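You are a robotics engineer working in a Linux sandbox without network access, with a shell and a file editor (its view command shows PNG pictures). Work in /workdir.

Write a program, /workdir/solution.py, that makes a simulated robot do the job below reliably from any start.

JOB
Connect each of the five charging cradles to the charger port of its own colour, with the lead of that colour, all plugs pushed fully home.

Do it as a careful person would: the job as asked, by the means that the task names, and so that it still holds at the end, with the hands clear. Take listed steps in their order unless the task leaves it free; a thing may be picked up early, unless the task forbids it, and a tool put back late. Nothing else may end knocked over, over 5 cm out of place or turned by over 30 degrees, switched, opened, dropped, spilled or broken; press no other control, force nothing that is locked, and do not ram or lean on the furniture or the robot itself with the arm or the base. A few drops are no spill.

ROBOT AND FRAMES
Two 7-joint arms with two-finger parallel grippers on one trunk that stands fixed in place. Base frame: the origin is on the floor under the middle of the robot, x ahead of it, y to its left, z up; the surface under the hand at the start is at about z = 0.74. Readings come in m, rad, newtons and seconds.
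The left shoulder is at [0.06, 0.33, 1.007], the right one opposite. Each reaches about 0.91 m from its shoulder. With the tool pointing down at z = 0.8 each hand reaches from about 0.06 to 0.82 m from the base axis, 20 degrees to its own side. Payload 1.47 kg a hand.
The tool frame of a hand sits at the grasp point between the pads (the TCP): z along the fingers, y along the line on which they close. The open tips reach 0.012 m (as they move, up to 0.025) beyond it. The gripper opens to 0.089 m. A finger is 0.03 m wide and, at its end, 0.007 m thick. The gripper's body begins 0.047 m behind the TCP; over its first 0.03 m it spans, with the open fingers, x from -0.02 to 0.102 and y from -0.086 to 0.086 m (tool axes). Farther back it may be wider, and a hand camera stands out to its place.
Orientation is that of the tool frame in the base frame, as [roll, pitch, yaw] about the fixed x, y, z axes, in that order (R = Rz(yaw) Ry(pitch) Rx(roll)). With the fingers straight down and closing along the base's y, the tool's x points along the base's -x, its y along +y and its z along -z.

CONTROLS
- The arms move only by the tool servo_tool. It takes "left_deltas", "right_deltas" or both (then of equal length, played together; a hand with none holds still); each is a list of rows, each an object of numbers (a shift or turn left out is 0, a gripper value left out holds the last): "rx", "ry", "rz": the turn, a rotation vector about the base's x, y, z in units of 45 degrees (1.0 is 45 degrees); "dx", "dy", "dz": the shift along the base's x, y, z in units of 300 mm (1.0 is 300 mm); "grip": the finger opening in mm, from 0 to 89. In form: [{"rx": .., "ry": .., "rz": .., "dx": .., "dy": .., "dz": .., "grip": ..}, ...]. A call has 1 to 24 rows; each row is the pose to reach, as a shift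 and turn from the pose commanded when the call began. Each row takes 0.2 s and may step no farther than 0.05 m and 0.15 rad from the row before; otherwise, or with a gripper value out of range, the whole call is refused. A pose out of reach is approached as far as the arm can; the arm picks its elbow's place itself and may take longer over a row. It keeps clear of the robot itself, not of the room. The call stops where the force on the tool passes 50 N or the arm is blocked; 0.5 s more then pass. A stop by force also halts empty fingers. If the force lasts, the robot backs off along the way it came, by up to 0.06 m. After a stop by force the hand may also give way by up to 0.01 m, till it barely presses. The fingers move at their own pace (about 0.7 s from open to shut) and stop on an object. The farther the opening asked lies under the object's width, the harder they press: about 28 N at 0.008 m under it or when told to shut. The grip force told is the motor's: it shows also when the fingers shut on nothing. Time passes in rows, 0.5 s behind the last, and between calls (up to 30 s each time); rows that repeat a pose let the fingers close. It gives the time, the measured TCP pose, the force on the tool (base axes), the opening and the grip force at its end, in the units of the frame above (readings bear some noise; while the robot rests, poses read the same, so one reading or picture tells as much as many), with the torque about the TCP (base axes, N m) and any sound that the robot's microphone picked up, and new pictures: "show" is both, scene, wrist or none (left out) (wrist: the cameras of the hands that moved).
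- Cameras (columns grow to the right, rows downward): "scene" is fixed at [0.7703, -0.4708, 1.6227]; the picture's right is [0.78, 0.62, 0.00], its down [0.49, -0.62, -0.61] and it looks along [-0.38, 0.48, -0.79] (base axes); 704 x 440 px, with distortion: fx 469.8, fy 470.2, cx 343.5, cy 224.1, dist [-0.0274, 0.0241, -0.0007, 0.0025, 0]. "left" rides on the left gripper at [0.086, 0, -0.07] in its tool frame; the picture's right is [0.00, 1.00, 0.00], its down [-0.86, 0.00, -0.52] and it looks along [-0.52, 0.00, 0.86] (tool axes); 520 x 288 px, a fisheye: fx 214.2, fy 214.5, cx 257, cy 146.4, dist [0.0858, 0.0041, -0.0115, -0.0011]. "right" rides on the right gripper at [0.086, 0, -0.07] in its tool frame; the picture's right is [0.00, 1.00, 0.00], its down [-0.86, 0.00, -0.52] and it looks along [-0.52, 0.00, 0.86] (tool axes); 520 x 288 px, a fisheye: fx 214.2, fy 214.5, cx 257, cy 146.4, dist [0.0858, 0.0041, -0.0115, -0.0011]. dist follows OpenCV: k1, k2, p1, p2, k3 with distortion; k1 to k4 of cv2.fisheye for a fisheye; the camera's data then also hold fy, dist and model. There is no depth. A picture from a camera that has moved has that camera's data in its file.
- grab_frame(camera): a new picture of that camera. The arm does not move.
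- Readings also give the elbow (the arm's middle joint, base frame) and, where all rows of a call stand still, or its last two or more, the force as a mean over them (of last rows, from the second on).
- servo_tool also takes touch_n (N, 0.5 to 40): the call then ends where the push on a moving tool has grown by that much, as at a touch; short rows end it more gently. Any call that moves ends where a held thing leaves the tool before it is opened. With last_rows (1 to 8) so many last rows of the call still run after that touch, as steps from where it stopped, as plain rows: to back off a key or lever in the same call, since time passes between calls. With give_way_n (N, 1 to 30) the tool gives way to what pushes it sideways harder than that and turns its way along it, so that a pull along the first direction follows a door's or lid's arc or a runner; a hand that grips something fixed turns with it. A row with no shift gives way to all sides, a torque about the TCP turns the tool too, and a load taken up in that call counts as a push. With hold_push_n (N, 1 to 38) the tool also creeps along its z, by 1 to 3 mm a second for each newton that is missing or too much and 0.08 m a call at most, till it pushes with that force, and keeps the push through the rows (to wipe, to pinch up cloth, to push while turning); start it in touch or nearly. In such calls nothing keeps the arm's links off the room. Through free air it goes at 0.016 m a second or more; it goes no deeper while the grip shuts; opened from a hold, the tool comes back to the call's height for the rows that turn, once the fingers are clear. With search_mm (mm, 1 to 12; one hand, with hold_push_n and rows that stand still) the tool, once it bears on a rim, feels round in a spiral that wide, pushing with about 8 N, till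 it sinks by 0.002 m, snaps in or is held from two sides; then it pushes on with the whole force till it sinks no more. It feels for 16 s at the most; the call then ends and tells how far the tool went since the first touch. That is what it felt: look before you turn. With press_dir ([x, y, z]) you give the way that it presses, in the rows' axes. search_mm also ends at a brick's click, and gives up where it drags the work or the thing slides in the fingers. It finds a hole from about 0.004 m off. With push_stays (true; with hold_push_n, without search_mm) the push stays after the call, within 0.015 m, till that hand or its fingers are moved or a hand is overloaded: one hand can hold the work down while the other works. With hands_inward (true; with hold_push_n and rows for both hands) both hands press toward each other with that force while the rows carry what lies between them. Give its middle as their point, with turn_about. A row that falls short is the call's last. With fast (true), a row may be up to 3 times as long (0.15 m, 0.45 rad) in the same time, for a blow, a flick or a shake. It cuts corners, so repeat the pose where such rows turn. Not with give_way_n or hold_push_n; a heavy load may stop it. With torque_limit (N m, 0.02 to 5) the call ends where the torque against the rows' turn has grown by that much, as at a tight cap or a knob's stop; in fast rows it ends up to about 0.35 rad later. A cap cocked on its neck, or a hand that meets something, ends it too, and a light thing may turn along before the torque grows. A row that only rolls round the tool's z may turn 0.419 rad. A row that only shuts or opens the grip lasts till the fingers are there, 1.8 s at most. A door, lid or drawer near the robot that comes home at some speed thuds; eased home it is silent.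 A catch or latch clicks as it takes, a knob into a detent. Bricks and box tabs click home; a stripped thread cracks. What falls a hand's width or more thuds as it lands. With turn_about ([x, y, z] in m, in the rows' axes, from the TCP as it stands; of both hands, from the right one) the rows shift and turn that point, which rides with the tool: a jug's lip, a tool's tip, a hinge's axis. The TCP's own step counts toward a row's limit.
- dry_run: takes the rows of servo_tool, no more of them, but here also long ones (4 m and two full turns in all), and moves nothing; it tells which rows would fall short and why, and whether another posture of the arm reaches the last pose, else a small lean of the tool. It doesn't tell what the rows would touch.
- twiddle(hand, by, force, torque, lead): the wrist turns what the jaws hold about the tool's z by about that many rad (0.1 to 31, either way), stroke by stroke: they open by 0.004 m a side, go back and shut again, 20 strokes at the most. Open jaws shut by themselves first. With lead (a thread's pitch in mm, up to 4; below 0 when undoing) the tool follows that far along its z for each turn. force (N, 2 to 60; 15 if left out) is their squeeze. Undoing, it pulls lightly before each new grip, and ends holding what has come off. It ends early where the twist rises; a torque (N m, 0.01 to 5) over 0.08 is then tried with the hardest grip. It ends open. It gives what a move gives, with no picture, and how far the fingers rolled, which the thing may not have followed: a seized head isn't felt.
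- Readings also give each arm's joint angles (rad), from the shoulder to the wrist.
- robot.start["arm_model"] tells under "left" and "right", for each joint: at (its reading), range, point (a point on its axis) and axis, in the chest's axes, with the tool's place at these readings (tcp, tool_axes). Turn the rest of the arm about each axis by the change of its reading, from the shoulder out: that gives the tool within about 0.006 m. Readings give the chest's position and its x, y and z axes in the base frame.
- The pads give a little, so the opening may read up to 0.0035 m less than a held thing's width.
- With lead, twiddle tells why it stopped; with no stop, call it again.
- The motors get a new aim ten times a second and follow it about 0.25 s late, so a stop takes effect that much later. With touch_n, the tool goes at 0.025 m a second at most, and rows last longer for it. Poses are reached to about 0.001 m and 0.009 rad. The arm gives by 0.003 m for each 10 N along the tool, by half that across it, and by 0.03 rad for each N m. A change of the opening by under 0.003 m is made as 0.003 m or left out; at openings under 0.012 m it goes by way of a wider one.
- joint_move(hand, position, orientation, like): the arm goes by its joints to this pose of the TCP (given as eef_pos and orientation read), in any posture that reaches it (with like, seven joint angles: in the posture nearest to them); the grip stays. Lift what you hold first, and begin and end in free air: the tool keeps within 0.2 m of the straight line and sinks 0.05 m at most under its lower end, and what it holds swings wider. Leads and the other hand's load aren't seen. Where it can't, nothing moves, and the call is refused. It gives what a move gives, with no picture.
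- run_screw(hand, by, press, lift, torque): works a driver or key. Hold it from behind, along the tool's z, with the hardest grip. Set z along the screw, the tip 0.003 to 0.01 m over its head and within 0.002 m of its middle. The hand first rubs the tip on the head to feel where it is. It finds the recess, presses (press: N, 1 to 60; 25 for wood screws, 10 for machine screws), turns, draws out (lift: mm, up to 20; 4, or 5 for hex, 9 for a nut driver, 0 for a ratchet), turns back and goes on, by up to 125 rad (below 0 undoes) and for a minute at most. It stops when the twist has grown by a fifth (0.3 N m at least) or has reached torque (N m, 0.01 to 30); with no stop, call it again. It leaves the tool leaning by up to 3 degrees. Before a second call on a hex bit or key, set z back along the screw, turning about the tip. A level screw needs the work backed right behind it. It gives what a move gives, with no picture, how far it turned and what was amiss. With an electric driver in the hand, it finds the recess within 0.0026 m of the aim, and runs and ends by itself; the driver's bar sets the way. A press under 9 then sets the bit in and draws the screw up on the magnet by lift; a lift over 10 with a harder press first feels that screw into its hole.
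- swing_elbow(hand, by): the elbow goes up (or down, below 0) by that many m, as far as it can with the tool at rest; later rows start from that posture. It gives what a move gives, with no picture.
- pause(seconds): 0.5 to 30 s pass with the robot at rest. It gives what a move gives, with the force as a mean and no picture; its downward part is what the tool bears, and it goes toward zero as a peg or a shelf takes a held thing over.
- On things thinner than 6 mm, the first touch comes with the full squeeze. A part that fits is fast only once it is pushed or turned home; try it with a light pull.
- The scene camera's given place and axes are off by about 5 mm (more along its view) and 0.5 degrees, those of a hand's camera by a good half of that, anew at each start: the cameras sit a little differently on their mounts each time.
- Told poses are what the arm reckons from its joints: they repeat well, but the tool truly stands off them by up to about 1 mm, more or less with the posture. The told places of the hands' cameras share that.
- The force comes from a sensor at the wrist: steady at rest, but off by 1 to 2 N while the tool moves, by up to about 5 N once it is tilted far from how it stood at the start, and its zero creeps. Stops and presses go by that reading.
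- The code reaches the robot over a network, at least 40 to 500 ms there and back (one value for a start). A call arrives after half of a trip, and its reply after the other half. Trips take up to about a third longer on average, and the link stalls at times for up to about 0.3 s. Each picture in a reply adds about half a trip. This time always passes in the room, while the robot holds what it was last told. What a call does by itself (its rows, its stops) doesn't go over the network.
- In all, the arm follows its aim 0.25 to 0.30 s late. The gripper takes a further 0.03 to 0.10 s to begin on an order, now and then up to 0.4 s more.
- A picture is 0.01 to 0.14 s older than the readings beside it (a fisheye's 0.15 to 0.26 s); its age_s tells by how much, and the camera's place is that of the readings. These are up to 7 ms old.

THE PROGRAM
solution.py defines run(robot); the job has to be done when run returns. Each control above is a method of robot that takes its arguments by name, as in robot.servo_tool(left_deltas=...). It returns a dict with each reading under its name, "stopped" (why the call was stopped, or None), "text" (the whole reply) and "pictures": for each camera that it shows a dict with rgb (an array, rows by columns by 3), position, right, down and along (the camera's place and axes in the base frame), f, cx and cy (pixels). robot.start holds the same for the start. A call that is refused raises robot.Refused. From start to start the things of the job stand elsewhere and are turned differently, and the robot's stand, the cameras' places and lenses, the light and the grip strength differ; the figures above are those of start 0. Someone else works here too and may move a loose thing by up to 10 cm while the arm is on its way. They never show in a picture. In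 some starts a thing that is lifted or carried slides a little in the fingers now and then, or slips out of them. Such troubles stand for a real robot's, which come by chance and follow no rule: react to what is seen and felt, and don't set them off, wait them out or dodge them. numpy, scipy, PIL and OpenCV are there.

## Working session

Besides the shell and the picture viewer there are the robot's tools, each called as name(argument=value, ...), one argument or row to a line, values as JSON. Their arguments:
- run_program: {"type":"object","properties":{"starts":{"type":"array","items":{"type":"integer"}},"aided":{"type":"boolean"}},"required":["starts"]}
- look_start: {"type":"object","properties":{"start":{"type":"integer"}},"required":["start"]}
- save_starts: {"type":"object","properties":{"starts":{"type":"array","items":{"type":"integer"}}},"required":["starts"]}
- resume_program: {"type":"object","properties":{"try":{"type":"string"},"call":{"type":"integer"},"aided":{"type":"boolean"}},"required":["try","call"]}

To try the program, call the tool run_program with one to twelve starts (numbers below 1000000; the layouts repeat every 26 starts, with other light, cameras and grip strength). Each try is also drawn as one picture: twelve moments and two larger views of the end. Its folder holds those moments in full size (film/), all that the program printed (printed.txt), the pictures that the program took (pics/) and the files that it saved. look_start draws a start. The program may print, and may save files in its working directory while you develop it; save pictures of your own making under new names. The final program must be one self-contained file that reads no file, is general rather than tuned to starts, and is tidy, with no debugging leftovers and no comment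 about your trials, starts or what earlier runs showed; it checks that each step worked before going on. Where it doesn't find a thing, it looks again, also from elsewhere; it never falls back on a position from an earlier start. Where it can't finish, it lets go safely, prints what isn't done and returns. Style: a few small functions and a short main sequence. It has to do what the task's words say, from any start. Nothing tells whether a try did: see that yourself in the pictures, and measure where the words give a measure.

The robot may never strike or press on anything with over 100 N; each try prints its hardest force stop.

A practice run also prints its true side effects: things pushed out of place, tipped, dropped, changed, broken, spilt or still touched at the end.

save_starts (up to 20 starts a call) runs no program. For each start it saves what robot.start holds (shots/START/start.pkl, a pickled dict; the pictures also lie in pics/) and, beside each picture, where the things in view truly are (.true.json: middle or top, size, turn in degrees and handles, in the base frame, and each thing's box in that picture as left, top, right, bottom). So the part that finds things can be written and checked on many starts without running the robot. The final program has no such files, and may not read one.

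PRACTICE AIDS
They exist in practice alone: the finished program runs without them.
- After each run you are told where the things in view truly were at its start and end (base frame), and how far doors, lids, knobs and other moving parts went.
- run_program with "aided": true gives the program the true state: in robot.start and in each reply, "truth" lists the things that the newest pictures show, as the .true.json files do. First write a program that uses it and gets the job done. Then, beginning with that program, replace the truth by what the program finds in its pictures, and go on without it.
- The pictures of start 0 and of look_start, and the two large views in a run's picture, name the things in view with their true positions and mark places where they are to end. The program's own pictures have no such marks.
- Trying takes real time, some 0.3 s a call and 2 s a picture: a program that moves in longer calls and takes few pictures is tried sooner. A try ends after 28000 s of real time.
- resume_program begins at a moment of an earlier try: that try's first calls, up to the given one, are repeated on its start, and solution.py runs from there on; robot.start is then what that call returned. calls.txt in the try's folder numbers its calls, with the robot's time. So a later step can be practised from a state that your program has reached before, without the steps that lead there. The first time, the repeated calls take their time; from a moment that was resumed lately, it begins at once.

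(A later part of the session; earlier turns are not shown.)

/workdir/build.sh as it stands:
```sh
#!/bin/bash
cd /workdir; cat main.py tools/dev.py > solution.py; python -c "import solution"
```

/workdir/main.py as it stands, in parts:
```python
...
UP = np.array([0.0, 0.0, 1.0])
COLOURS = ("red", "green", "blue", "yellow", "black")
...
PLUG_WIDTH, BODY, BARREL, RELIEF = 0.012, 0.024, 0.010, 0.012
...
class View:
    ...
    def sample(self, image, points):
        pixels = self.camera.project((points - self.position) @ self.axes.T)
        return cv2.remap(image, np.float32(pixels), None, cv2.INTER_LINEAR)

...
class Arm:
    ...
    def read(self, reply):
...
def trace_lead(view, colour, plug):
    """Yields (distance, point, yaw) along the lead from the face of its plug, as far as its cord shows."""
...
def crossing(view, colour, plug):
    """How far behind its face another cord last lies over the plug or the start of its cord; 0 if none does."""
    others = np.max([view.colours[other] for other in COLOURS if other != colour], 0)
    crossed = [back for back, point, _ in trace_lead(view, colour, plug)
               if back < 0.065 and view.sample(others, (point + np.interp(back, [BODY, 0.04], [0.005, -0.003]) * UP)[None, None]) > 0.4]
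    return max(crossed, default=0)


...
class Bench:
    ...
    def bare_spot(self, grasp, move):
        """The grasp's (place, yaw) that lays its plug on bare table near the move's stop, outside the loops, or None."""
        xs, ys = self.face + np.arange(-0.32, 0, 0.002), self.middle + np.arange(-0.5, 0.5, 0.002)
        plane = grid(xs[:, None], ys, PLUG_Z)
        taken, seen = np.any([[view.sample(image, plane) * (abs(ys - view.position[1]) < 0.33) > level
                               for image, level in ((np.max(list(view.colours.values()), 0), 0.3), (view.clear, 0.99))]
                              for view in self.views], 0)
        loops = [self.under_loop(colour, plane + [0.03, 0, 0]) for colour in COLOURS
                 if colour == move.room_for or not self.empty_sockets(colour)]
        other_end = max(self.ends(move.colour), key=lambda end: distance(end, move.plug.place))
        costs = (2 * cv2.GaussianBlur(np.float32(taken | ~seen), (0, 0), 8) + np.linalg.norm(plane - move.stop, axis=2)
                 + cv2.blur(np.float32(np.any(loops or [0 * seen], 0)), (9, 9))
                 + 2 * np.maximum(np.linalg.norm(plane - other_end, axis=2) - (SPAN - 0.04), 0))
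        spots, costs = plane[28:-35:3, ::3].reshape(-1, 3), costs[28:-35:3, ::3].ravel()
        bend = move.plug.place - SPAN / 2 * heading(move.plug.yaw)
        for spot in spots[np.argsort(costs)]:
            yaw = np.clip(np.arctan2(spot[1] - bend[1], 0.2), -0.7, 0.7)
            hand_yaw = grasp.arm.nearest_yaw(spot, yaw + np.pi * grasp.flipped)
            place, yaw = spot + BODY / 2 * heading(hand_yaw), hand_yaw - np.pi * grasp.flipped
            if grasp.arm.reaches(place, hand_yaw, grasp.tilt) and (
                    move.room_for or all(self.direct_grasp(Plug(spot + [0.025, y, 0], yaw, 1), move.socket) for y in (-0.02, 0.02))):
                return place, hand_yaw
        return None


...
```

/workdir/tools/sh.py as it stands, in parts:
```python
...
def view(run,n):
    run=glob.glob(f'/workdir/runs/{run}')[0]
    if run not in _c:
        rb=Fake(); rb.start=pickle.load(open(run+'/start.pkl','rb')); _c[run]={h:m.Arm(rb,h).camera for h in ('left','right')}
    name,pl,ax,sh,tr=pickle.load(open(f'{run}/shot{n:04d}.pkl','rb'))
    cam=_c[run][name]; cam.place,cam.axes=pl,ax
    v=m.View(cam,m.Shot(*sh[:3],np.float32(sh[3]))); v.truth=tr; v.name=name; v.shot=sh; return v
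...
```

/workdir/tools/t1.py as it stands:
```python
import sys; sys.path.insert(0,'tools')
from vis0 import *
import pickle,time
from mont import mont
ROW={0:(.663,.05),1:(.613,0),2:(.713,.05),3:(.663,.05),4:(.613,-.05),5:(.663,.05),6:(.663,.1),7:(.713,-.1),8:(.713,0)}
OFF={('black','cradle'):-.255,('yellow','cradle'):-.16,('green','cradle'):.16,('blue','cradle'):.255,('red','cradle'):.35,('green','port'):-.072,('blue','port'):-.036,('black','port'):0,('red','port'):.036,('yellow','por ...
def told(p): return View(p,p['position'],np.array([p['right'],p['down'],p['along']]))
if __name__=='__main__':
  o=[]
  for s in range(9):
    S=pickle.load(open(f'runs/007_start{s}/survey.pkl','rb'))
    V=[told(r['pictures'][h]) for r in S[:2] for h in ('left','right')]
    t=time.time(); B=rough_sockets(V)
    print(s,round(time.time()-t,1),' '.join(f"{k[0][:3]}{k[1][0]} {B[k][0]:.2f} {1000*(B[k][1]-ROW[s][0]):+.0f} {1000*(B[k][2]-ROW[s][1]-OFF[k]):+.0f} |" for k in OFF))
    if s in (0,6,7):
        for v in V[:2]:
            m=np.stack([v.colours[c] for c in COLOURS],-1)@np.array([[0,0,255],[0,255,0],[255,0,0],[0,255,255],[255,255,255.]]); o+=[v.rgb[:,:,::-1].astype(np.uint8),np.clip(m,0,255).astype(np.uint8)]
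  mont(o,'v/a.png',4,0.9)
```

View /workdir/v/a.png

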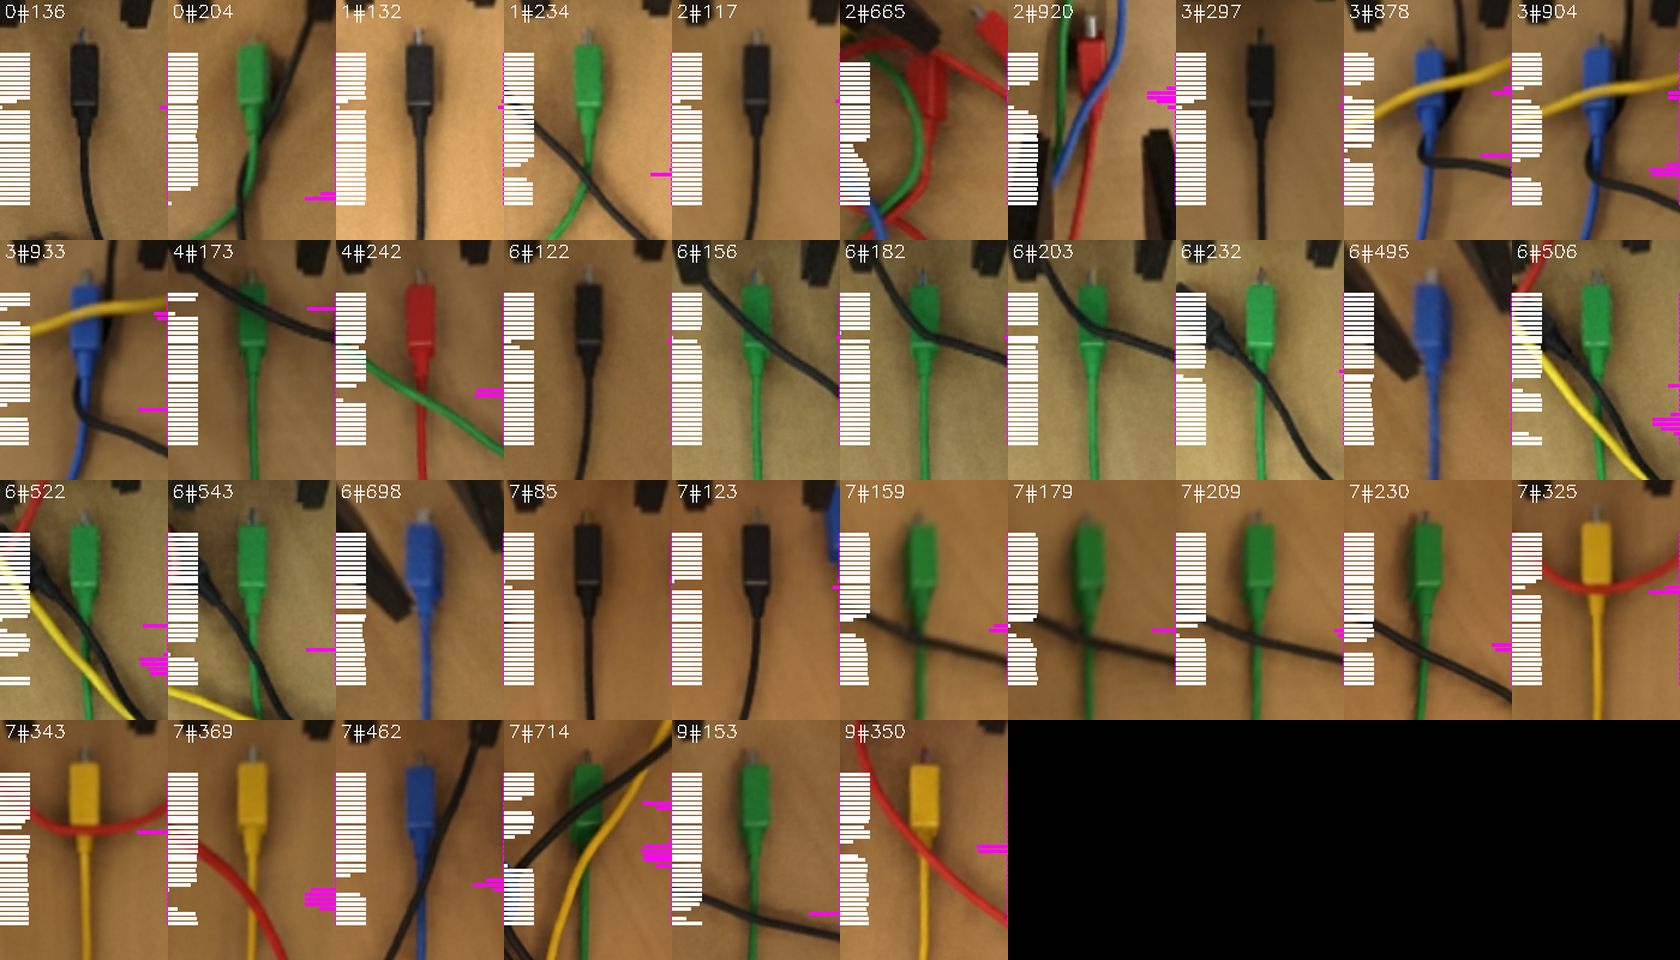

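```bash
cd /workdir && python - <<'E'
s=open('main.py').read()
a=s.index('    others = np.max([view.colours[other] for other in COLOURS if other != colour], 0)'); b=s.index('    return max(crossed, default=0)')
s=s[:a]+'''    foreign = 1.5 * np.max([view.colours[other] for other in COLOURS[:-1]], 0) if colour == "black" else view.clear - view.colours[colour]
    crossed = [back for back, point, _ in trace_lead(view, colour, plug)
               if 0.003 < back < 0.06 and view.sample(foreign, (point + np.interp(back, [BODY, 0.04], [0.005, -0.003]) * UP)[None, None]) > 0.65]
'''+s[b:]
s=s.replace("self.middle + np.arange(-0.5, 0.5, 0.002)","np.arange(-0.54, 0.54, 0.002)")
open('main.py','w').write(s)
E
./build.sh; python /tmp/b.py | grep crossed
```

```text
   crossed 
   crossed 234:52
   crossed 920:24
   crossed 878:46 904:52 933:52
   crossed 173:10 242:46
   crossed 156:20 182:20 203:18 232:36 506:58 522:58 543:52
   crossed 159:42 179:44 209:44 230:50 325:26 343:26 369:56 462:50 714:40
   crossed 350:34
```

run_program(
  starts=[1,2,3,4,6,7,9,12],
  aided=true,
)

```text
start 1: the program ran to its end; ended at 2535 s after 1724 calls; force stops 0; side effects: none; picture: runs/013_start1/film.png
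truly, at the start (base frame, m): red lead middle [0.329, 0.044, 0.742]; red plug middle [0.454, 0.059, 0.746], turned -94.0 degrees; red plug middle [0.45, 0.011, 0.746], turned -94.0 degrees; blue lead middle [0.345, -0.292, 0.742]; blue plug middle [0.458, -0.237, 0.746], turned -75.0 degrees; blue plug middle [0.47, -0.284, 0.746], turned -75.0 degrees; green lead middle [0.424, -0.01, 0.743]; green plug middle [0.517, -0.01, 0.746], turned -65.0 degrees; green plug middle [0.538, -0.053, 0.746], turned -65.0 degrees; yellow lead middle [0.45, 0.189, 0.742]; yellow plug middle [0.554, 0.26, 0.746], turned -67.0 degrees; yellow plug middle [0.573, 0.216, 0.746], turned -67.0 degrees; black lead middle [0.335, -0.12, 0.742]; black plug middle [0.458, -0.099, 0.746], turned -91.0 degrees; black plug middle [0.457, -0.147, 0.746], turned -91.0 degrees; electric corkscrew middle [0.706, 0.16, 0.824], turned -90.0 degrees
truly, at the end (base frame, m): red lead middle [0.418, 0.002, 0.743]; red plug middle [0.484, 0.104, 0.746], turned -59.0 degrees; red plug middle [0.531, -0.059, 0.749], turned -156.0 degrees; blue lead middle [0.505, 0.111, 0.758]; blue plug middle [0.6, 0.255, 0.776], turned -90.0 degrees; blue plug middle [0.6, -0.036, 0.776], turned -90.0 degrees; green lead middle [0.501, 0.067, 0.753]; green plug middle [0.6, 0.16, 0.776], turned -90.0 degrees; green plug middle [0.599, -0.072, 0.775], turned -89.0 degrees; yellow lead middle [0.566, -0.038, 0.767]; yellow plug middle [0.6, -0.159, 0.776], turned 77.0 degrees; yellow plug middle [0.6, 0.072, 0.776], turned -90.0 degrees; black lead middle [0.499, -0.126, 0.753]; black plug middle [0.6, 0.0, 0.776], turned -90.0 degrees; black plug middle [0.6, -0.255, 0.776], turned -90.0 degrees; nutmeg grinder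 middle [0.706, 0.255, 0.818], turned -90.0 degrees
not done: the red cradle is not plugged in
not done: the red port is not plugged in
clock 2535 wall 1515 calls 1724

start 2: the program ran to its end; ended at 1871 s after 1133 calls; force stops 0; side effects: none; picture: runs/013_start2/film.png
truly, at the start (base frame, m): red lead middle [0.546, 0.199, 0.742]; red plug middle [0.669, 0.224, 0.746], turned -90.0 degrees; red plug middle [0.67, 0.176, 0.746], turned -90.0 degrees; blue lead middle [0.515, -0.33, 0.742]; blue plug middle [0.616, -0.256, 0.746], turned -65.0 degrees; blue plug middle [0.637, -0.299, 0.746], turned -65.0 degrees; green lead middle [0.485, 0.024, 0.743]; green plug middle [0.609, 0.067, 0.746], turned -79.0 degrees; green plug middle [0.601, 0.027, 0.746], turned -81.0 degrees; yellow lead middle [0.488, 0.392, 0.742]; yellow plug middle [0.612, 0.415, 0.746], turned -91.0 degrees; yellow plug middle [0.611, 0.367, 0.746], turned -91.0 degrees; black lead middle [0.504, -0.029, 0.743]; black plug middle [0.624, -0.085, 0.746], turned -122.0 degrees; black plug middle [0.583, -0.117, 0.746], turned -118.0 degrees; candle lighter middle [0.806, -0.11, 0.832], turned -90.0 degrees
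truly, at the end (base frame, m): red lead middle [0.612, 0.244, 0.756]; red plug middle [0.7, 0.4, 0.776], turned -90.0 degrees; red plug middle [0.7, 0.086, 0.776], turned -91.0 degrees; blue lead middle [0.604, 0.158, 0.758]; blue plug middle [0.7, 0.305, 0.776], turned -90.0 degrees; blue plug middle [0.7, 0.014, 0.776], turned -91.0 degrees; green lead middle [0.594, 0.111, 0.753]; green plug middle [0.631, 0.152, 0.746], turned -82.0 degrees; green plug middle [0.7, 0.21, 0.776], turned -90.0 degrees; yellow lead middle [0.592, 0.009, 0.757]; yellow plug middle [0.7, 0.122, 0.776], turned -90.0 degrees; yellow plug middle [0.7, -0.11, 0.776], turned -91.0 degrees; black lead middle [0.601, -0.06, 0.756]; black plug middle [0.7, 0.05, 0.776], turned -91.0 degrees; black plug middle [0.7, -0.205, 0.776], turned -91.0 degrees; nutmeg grinder middle [0.806, 0.305, 0.818], turned -90.0 degrees
not done: the green port is not plugged in
clock 1871 wall 981 calls 1133

start 3: the program ran to its end; ended at 1232 s after 853 calls; force stops 0; side effects: none; picture: runs/013_start3/film.png
truly, at the start (base frame, m): red lead middle [0.487, 0.16, 0.742]; red plug middle [0.606, 0.202, 0.746], turned -82.0 degrees; red plug middle [0.612, 0.154, 0.746], turned -82.0 degrees; blue lead middle [0.37, -0.234, 0.743]; blue plug middle [0.489, -0.221, 0.746], turned -103.0 degrees; blue plug middle [0.494, -0.264, 0.746], turned -89.0 degrees; green lead middle [0.427, 0.038, 0.742]; green plug middle [0.545, 0.081, 0.746], turned -81.0 degrees; green plug middle [0.552, 0.033, 0.746], turned -81.0 degrees; yellow lead middle [0.392, 0.341, 0.742]; yellow plug middle [0.513, 0.309, 0.746], turned -116.0 degrees; yellow plug middle [0.493, 0.266, 0.746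], turned -116.0 degrees; black lead middle [0.49, -0.208, 0.742]; black plug middle [0.592, -0.141, 0.746], turned -75.0 degrees; black plug middle [0.616, -0.184, 0.746], turned -66.0 degrees; nutmeg grinder middle [0.756, 0.305, 0.818], turned -90.0 degrees
truly, at the end (base frame, m): red lead middle [0.562, 0.243, 0.757]; red plug middle [0.65, 0.4, 0.776], turned -90.0 degrees; red plug middle [0.65, 0.086, 0.776], turned -90.0 degrees; blue lead middle [0.554, 0.158, 0.758]; blue plug middle [0.65, 0.305, 0.776], turned -90.0 degrees; blue plug middle [0.65, 0.014, 0.776], turned -90.0 degrees; green lead middle [0.563, 0.094, 0.757]; green plug middle [0.65, -0.022, 0.776], turned -90.0 degrees; green plug middle [0.65, 0.21, 0.776], turned -90.0 degrees; yellow lead middle [0.561, 0.008, 0.758]; yellow plug middle [0.65, -0.11, 0.776], turned -90.0 degrees; yellow plug middle [0.65, 0.122, 0.776], turned -90.0 degrees; black lead middle [0.547, -0.078, 0.755]; black plug middle [0.65, 0.05, 0.776], turned -90.0 degrees; black plug middle [0.65, -0.205, 0.776], turned -90.0 degrees; nutmeg grinder middle [0.756, 0.305, 0.818], turned -90.0 degrees
clock 1232 wall 759 calls 853

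start 4: the program ran to its end; ended at 1933 s after 1446 calls; force stops 0; side effects: ch yellow lead is still touched; picture: runs/013_start4/film.png
truly, at the start (base frame, m): red lead middle [0.419, 0.093, 0.742]; red plug middle [0.541, 0.064, 0.746], turned -115.0 degrees; red plug middle [0.521, 0.02, 0.746], turned -115.0 degrees; blue lead middle [0.508, -0.378, 0.742]; blue plug middle [0.63, -0.41, 0.746], turned -116.0 degrees; blue plug middle [0.609, -0.454, 0.746], turned -116.0 degrees; green lead middle [0.424, -0.02, 0.742]; green plug middle [0.539, -0.069, 0.746], turned -124.0 degrees; green plug middle [0.513, -0.109, 0.746], turned -124.0 degrees; yellow lead middle [0.383, 0.221, 0.742]; yellow plug middle [0.497, 0.273, 0.746], turned -76.0 degrees; yellow plug middle [0.509, 0.227, 0.746], turned -76.0 degrees; black lead middle [0.318, -0.196, 0.742]; black plug middle [0.417, -0.119, 0.746], turned -63.0 degrees; black plug middle [0.438, -0.162, 0.746], turned -63.0 degrees; candle lighter middle [0.706, -0.21, 0.832], turned -90.0 degrees
truly, at the end (base frame, m): red lead middle [0.512, 0.143, 0.757]; red plug middle [0.6, 0.3, 0.776], turned -90.0 degrees; red plug middle [0.6, -0.014, 0.776], turned -90.0 degrees; blue lead middle [0.504, 0.057, 0.759]; blue plug middle [0.6, 0.205, 0.776], turned -90.0 degrees; blue plug middle [0.6, -0.086, 0.776], turned -90.0 degrees; green lead middle [0.493, -0.005, 0.755]; green plug middle [0.6, 0.11, 0.776], turned -90.0 degrees; green plug middle [0.6, -0.122, 0.776], turned -90.0 degrees; yellow lead middle [0.247, 0.321, 0.726]; yellow plug middle [0.359, 0.33, 0.746], turned 14.0 degrees; yellow plug middle [0.367, 0.308, 0.746], turned 105.0 degrees; black lead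 middle [0.497, -0.177, 0.757]; black plug middle [0.6, -0.05, 0.776], turned -90.0 degrees; black plug middle [0.6, -0.305, 0.776], turned -90.0 degrees; nutmeg grinder middle [0.706, 0.205, 0.818], turned -90.0 degrees
not done: the yellow cradle is not plugged in
not done: the yellow port is not plugged in
clock 1933 wall 1320 calls 1446

start 6: the program ran to its end; ended at 1102 s after 745 calls; force stops 0; side effects: none; picture: runs/013_start6/film.png
truly, at the start (base frame, m): red lead middle [0.422, 0.244, 0.742]; red plug middle [0.547, 0.26, 0.746], turned -94.0 degrees; red plug middle [0.544, 0.212, 0.746], turned -94.0 degrees; blue lead middle [0.539, -0.198, 0.742]; blue plug middle [0.655, -0.245, 0.746], turned -123.0 degrees; blue plug middle [0.629, -0.286, 0.746], turned -123.0 degrees; green lead middle [0.461, 0.083, 0.742]; green plug middle [0.586, 0.073, 0.746], turned -105.0 degrees; green plug middle [0.573, 0.027, 0.746], turned -105.0 degrees; yellow lead middle [0.35, 0.377, 0.741]; yellow plug middle [0.476, 0.378, 0.746], turned -101.0 degrees; yellow plug middle [0.467, 0.331, 0.746], turned -101.0 degrees; black lead middle [0.455, -0.011, 0.742]; black plug middle [0.573, -0.051, 0.746], turned -120.0 degrees; black plug middle [0.549, -0.093, 0.746], turned -120.0 degrees; nutmeg grinder middle [0.756, 0.355, 0.818], turned -90.0 degrees
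truly, at the end (base frame, m): red lead middle [0.562, 0.293, 0.756]; red plug middle [0.65, 0.45, 0.776], turned -90.0 degrees; red plug middle [0.65, 0.136, 0.776], turned -90.0 degrees; blue lead middle [0.56, 0.193, 0.76]; blue plug middle [0.65, 0.355, 0.776], turned -90.0 degrees; blue plug middle [0.65, 0.064, 0.776], turned -90.0 degrees; green lead middle [0.543, 0.145, 0.754]; green plug middle [0.65, 0.26, 0.776], turned -90.0 degrees; green plug middle [0.65, 0.028, 0.776], turned -90.0 degrees; yellow lead middle [0.563, 0.082, 0.766]; yellow plug middle [0.65, 0.172, 0.776], turned -90.0 degrees; yellow plug middle [0.65, -0.06, 0.776], turned -90.0 degrees; black lead middle [0.547, -0.027, 0.756]; black plug middle [0.65, 0.1, 0.776], turned -90.0 degrees; black plug middle [0.65, -0.155, 0.776], turned -90.0 degrees; electric corkscrew middle [0.756, 0.26, 0.824], turned -90.0 degrees
clock 1102 wall 714 calls 745

start 7: the program ran to its end; ended at 1071 s after 676 calls; force stops 0; side effects: none; picture: runs/013_start7/film.png
truly, at the start (base frame, m): red lead middle [0.526, 0.052, 0.742]; red plug middle [0.651, 0.047, 0.746], turned -103.0 degrees; red plug middle [0.64, 0.0, 0.746], turned -103.0 degrees; blue lead middle [0.506, -0.311, 0.742]; blue plug middle [0.632, -0.32, 0.746], turned -105.0 degrees; blue plug middle [0.619, -0.366, 0.746], turned -105.0 degrees; green lead middle [0.519, -0.095, 0.742]; green plug middle [0.634, -0.144, 0.746], turned -124.0 degrees; green plug middle [0.607, -0.184, 0.746], turned -124.0 degrees; yellow lead middle [0.382, 0.167, 0.74]; yellow plug middle [0.503, 0.2, 0.746], turned -86.0 degrees; yellow plug middle [0.506, 0.152, 0.746], turned -86.0 degrees; black lead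 middle [0.511, -0.243, 0.742]; black plug middle [0.636, -0.234, 0.746], turned -97.0 degrees; black plug middle [0.631, -0.282, 0.746], turned -97.0 degrees
truly, at the end (base frame, m): red lead middle [0.612, 0.094, 0.756]; red plug middle [0.7, 0.25, 0.776], turned -90.0 degrees; red plug middle [0.7, -0.064, 0.776], turned -91.0 degrees; blue lead middle [0.625, 0.009, 0.764]; blue plug middle [0.7, -0.136, 0.776], turned -91.0 degrees; blue plug middle [0.7, 0.155, 0.776], turned -90.0 degrees; green lead middle [0.593, -0.056, 0.754]; green plug middle [0.7, 0.06, 0.776], turned -90.0 degrees; green plug middle [0.7, -0.172, 0.776], turned -90.0 degrees; yellow lead middle [0.592, -0.142, 0.758]; yellow plug middle [0.7, -0.028, 0.776], turned -90.0 degrees; yellow plug middle [0.7, -0.26, 0.776], turned -90.0 degrees; black lead middle [0.597, -0.227, 0.756]; black plug middle [0.7, -0.1, 0.776], turned -90.0 degrees; black plug middle [0.7, -0.355, 0.776], turned -90.0 degrees; candle lighter middle [0.806, -0.26, 0.832], turned -90.0 degrees
clock 1070 wall 625 calls 676

start 9: the program ran to its end; ended at 1152 s after 663 calls; force stops 0; side effects: none; picture: runs/013_start9/film.png
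truly, at the start (base frame, m): red lead middle [0.495, 0.179, 0.742]; red plug middle [0.601, 0.246, 0.746], turned -68.0 degrees; red plug middle [0.619, 0.202, 0.746], turned -72.0 degrees; blue lead middle [0.521, -0.267, 0.742]; blue plug middle [0.646, -0.255, 0.746], turned -95.0 degrees; blue plug middle [0.642, -0.303, 0.746], turned -95.0 degrees; green lead middle [0.534, 0.1, 0.743]; green plug middle [0.65, 0.053, 0.746], turned -121.0 degrees; green plug middle [0.625, 0.012, 0.746], turned -121.0 degrees; yellow lead middle [0.534, 0.437, 0.742]; yellow plug middle [0.654, 0.473, 0.746], turned -84.0 degrees; yellow plug middle [0.659, 0.425, 0.746], turned -84.0 degrees; black lead middle [0.502, -0.118, 0.742]; black plug middle [0.62, -0.077, 0.746], turned -82.0 degrees; black plug middle [0.627, -0.125, 0.746], turned -82.0 degrees
truly, at the end (base frame, m): red lead middle [0.612, 0.293, 0.756]; red plug middle [0.7, 0.45, 0.776], turned -90.0 degrees; red plug middle [0.7, 0.136, 0.776], turned -90.0 degrees; blue lead middle [0.604, 0.207, 0.758]; blue plug middle [0.7, 0.355, 0.776], turned -90.0 degrees; blue plug middle [0.7, 0.064, 0.776], turned -90.0 degrees; green lead middle [0.593, 0.143, 0.754]; green plug middle [0.7, 0.26, 0.776], turned -90.0 degrees; green plug middle [0.7, 0.028, 0.776], turned -90.0 degrees; yellow lead middle [0.612, 0.058, 0.76]; yellow plug middle [0.7, -0.06, 0.776], turned -90.0 degrees; yellow plug middle [0.7, 0.172, 0.776], turned -90.0 degrees; black lead middle [0.597, -0.027, 0.755]; black plug middle [0.7, 0.1, 0.776], turned -90.0 degrees; black plug middle [0.7, -0.155, 0.776], turned -91.0 degrees; electric corkscrew middle [0.806, 0.26, 0.824], turned -90.0 degrees
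clock 1151 wall 666 calls 663

start 12: the program ran to its end; ended at 22 s after 14 calls; force stops 0; side effects: none; picture: runs/013_start12/film.png
truly, at the start (base frame, m): red lead middle [0.416, 0.158, 0.744]; red plug middle [0.527, 0.191, 0.746], turned -97.0 degrees; red plug middle [0.549, 0.144, 0.746], turned -87.0 degrees; blue lead middle [0.445, -0.223, 0.742]; blue plug middle [0.566, -0.256, 0.746], turned -117.0 degrees; blue plug middle [0.544, -0.299, 0.746], turned -118.0 degrees; green lead middle [0.402, 0.13, 0.743]; green plug middle [0.525, 0.103, 0.746], turned -116.0 degrees; green plug middle [0.504, 0.058, 0.746], turned -106.0 degrees; yellow lead middle [0.455, 0.289, 0.742]; yellow plug middle [0.541, 0.38, 0.746], turned -55.0 degrees; yellow plug middle [0.569, 0.341, 0.746], turned -55.0 degrees; black lead middle [0.341, -0.152, 0.743]; black plug middle [0.467, -0.101, 0.746], turned -74.0 degrees; black plug middle [0.448, -0.131, 0.746], turned -62.0 degrees; honey stirrer middle [0.706, -0.255, 0.831], turned -90.0 degrees
truly, at the end (base frame, m): red lead middle [0.416, 0.158, 0.744]; red plug middle [0.527, 0.191, 0.746], turned -97.0 degrees; red plug middle [0.549, 0.144, 0.746], turned -87.0 degrees; blue lead middle [0.445, -0.223, 0.742]; blue plug middle [0.566, -0.256, 0.746], turned -117.0 degrees; blue plug middle [0.544, -0.299, 0.746], turned -118.0 degrees; green lead middle [0.402, 0.13, 0.743]; green plug middle [0.525, 0.103, 0.746], turned -116.0 degrees; green plug middle [0.504, 0.058, 0.746], turned -106.0 degrees; yellow lead middle [0.455, 0.289, 0.742]; yellow plug middle [0.541, 0.38, 0.746], turned -55.0 degrees; yellow plug middle [0.569, 0.341, 0.746], turned -55.0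 degrees; black lead middle [0.341, -0.152, 0.743]; black plug middle [0.467, -0.101, 0.746], turned -74.0 degrees; black plug middle [0.448, -0.131, 0.746], turned -62.0 degrees; nutmeg grinder middle [0.706, 0.255, 0.818], turned -90.0 degrees
Traceback (most recent call last):
  File "solution.py", line 974, in run
    _run(spy)
    ~~~~^^^^^
  File "solution.py", line 891, in run
    bench.survey()
    ~~~~~~~~~~~~^^
  File "solution.py", line 475, in survey
    arm.unwind()
    ~~~~~~~~~~^^
  File "solution.py", line 284, in unwind
    self.read(self.robot.joint_move(hand=self.name, position=self.position.tolist(), like=ELBOW_OUT,
              ~~~~~~~~~~~~~~~~~~~~~^^^^^^^^^^^^^^^^^^^^^^^^^^^^^^^^^^^^^^^^^^^^^^^^^^^^^^^^^^^^^^^^^
  File "solution.py", line 945, in call
    r = getattr(self._r, name)(**kw)
Refused: it found no way there; nothing moved

clock 20 wall 17 calls 13
```

```bash
cd /workdir; ls; ls runs | tail -12; python tools/res.py 013
```

```text
__pycache__
build.sh
main.py
pics
runs
shots
solution.py
start0
tools
v
012_start4
012_start6
012_start7
012_start9
013_start1
013_start12
013_start2
013_start3
013_start4
013_start6
013_start7
013_start9
013_start1 not done: the red cradle is not plugged in; not done: the red port is not plugged in; clock 2535 wall 1515 calls 1724 | uu gX#95:ipL gX#120:ipL kC#145:ipS kP#178:ipS rX#218:ipL rX#243:ip(w21) rX#265:ipL gC#289:ipS gP#328:ipSu rX#366:ip(w20)PULL0u rX#389:ip(w20)PULL0u rX#415:ip(w4)PULL0u yX#441:ipL yX#466:ipL rP#493:ip(w7)PULL0u rP#518:ip(w20)PULL0u rP#544:ip(w4)PULL0u rP#569:ip(w8)PULL0u rP#594:ip(w3)PULL0u rP#622:ip(w4)PULL0u rP#647:ip(w8)PULL0u rP#674:ip(w4)PULL0u rP#702:ip(w4)<pop>PULL0p5p(w0)p(w0)p(w0)p0p(w0)p(w0)p0p(w0)p(w0) CHECK 3 gP#842:ipS bC#876:ipL bP#902:ipS bC#938:ipS yC#976:ipL yP#1000:ipS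 yC#1034:ipLu yC#1066:ipS rP#1098:ip(w8)PULL0u rP#1125:ip(w20)PULL0u rP#1149:ip(w20)PULL0u rP#1173:ip(w8)PULL0u rP#1200:ip(w20)PULL0u rP#1224:ip(w20)PULL0up2p5p(w24)p1p1p(w0)p1p0p1p(w0) CHECK 8p1p1p(w24)p1p1p(w0)p1p5p0p(w0) CHECK 8up1p1p6p1p0p(w0)p1p0p1p(w0) CHECK 8
013_start2 not done: the green port is not plugged in; clock 1871 wall 981 calls 1133 | uu gX#78:ipL kP#102:ipS kC#136:ipS yX#168:ipL rC#191:ipS rP#225:ipS gC#259:ipS gP#294:iii gP#313:iii gP#332:iii gP#351:iii gP#370:iii gP#389:iii gP#408:iii gP#427:iii gP#446:iii yC#465:ipL yP#489:ipS yC#532:ipS gP#564:iii bC#583:ipL bP#611:ipS bC#644:ipSp1p1p(w0)p0p1p0p0p0p0p1 CHECK 9p1p1p(w0)p0p1p0p1p0p1p0 CHECK 9p0p1p(w0)p0p1p0p0p1p1p1 CHECK 9u
013_start3 clock 1232 wall 759 calls 853 | uu gX#90:ipL kP#114:ipS bX#151:ipL kC#174:ipL kC#199:ipS rX#233:ipL rX#261:ipL gC#287:ipS gP#323:ip(w7)PULL0 gP#345:ipS yX#384:ipL yX#407:ipL rC#432:ipS rP#464:ipS yC#499:ipL yP#523:ipS yC#558:ipS bC#597:ipL bP#623:ipS bC#659:ipSp1p1p1p0p1p0p5p1p0p1 CHECK 10
013_start4 not done: the yellow cradle is not plugged in; not done: the yellow port is not plugged in; clock 1933 wall 1320 calls 1446 | uuRRRu yX#101:ipL yX#130:ipL rC#163:ipS rP#202:ipS gC#245:ipS gP#289:ipS kC#331:ipS kP#371:ipS yC#409:ip(w21) bC#439:ip(w3)PULL0 bC#460:iip(w3)PULL0 yC#485:ip(w18) bC#506:ipL bC#529:ipL bP#557:ipS bC#594:ipS yC#628:ip(w20)PULL0 yC#648:ip(w21) yC#667:ip(w20)PULL0 yC#693:ip(w18) yC#718:ip(w4)PULL0 yC#751:ip(w21) yC#776:ip(w20)PULL0 yC#804:ip(w18) yC#831:ip(w4)PULL0uu yC#876:ip(w21) yP#916:ip(w3)PULL0p0p(w0)p0p-0p0p0p(w0)p0p0p0 CHECK 8p1p(w0)p0p0p0p0p(w0)p0p0p1 CHECK 8p1p(w0)p0p0p0p0p(w0)p0p0p0 CHECK 8
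013_start6 clock 1102 wall 714 calls 745 | uu rC#91:ipS rP#131:ipS gC#171:ipS gP#208:ipSu yC#251:ipL kP#282:i0 yP#300:ipS yC#343:ipS bC#382:ip(w3)PULL0 kP#403:ipS kC#436:ipS bC#476:ip(w3)PULL0 bC#497:ipL bP#523:ipS bC#556:ipSp1p1p0p0p0p1p1p0p1p1 CHECK 10
013_start7 clock 1070 wall 625 calls 676 | uuRu rC#84:ipS rP#119:ipS gC#152:ipS gP#186:ipS bX#219:ipL kP#247:ipS kC#282:ipS yC#314:ip(w3)PULL26 bC#337:ipL bP#363:ipS bC#397:ipS yC#430:ipL yP#454:ipSu yC#489:ipSp1p1p0p1p1p0p0p0p1p1 CHECK 10u
013_start9 clock 1151 wall 666 calls 663 | uuRu yX#79:ipL rC#102:ipS rP#134:ipS gC#176:ipS gP#208:ipS kP#243:ipS kC#277:ipS yC#313:ipL yP#337:ipS yC#372:ipS bC#412:ipL bP#436:ipS bC#468:ipSp1p1p1p0p0p1p1p1p0p1 CHECK 10
013_start12 ols/robot_link.py", line 53, in _answer;     raise Refused(got["refused"]); Refused: it found no way there; nothing moved; ; clock 20 wall 17 calls 13 | uTRACE
```

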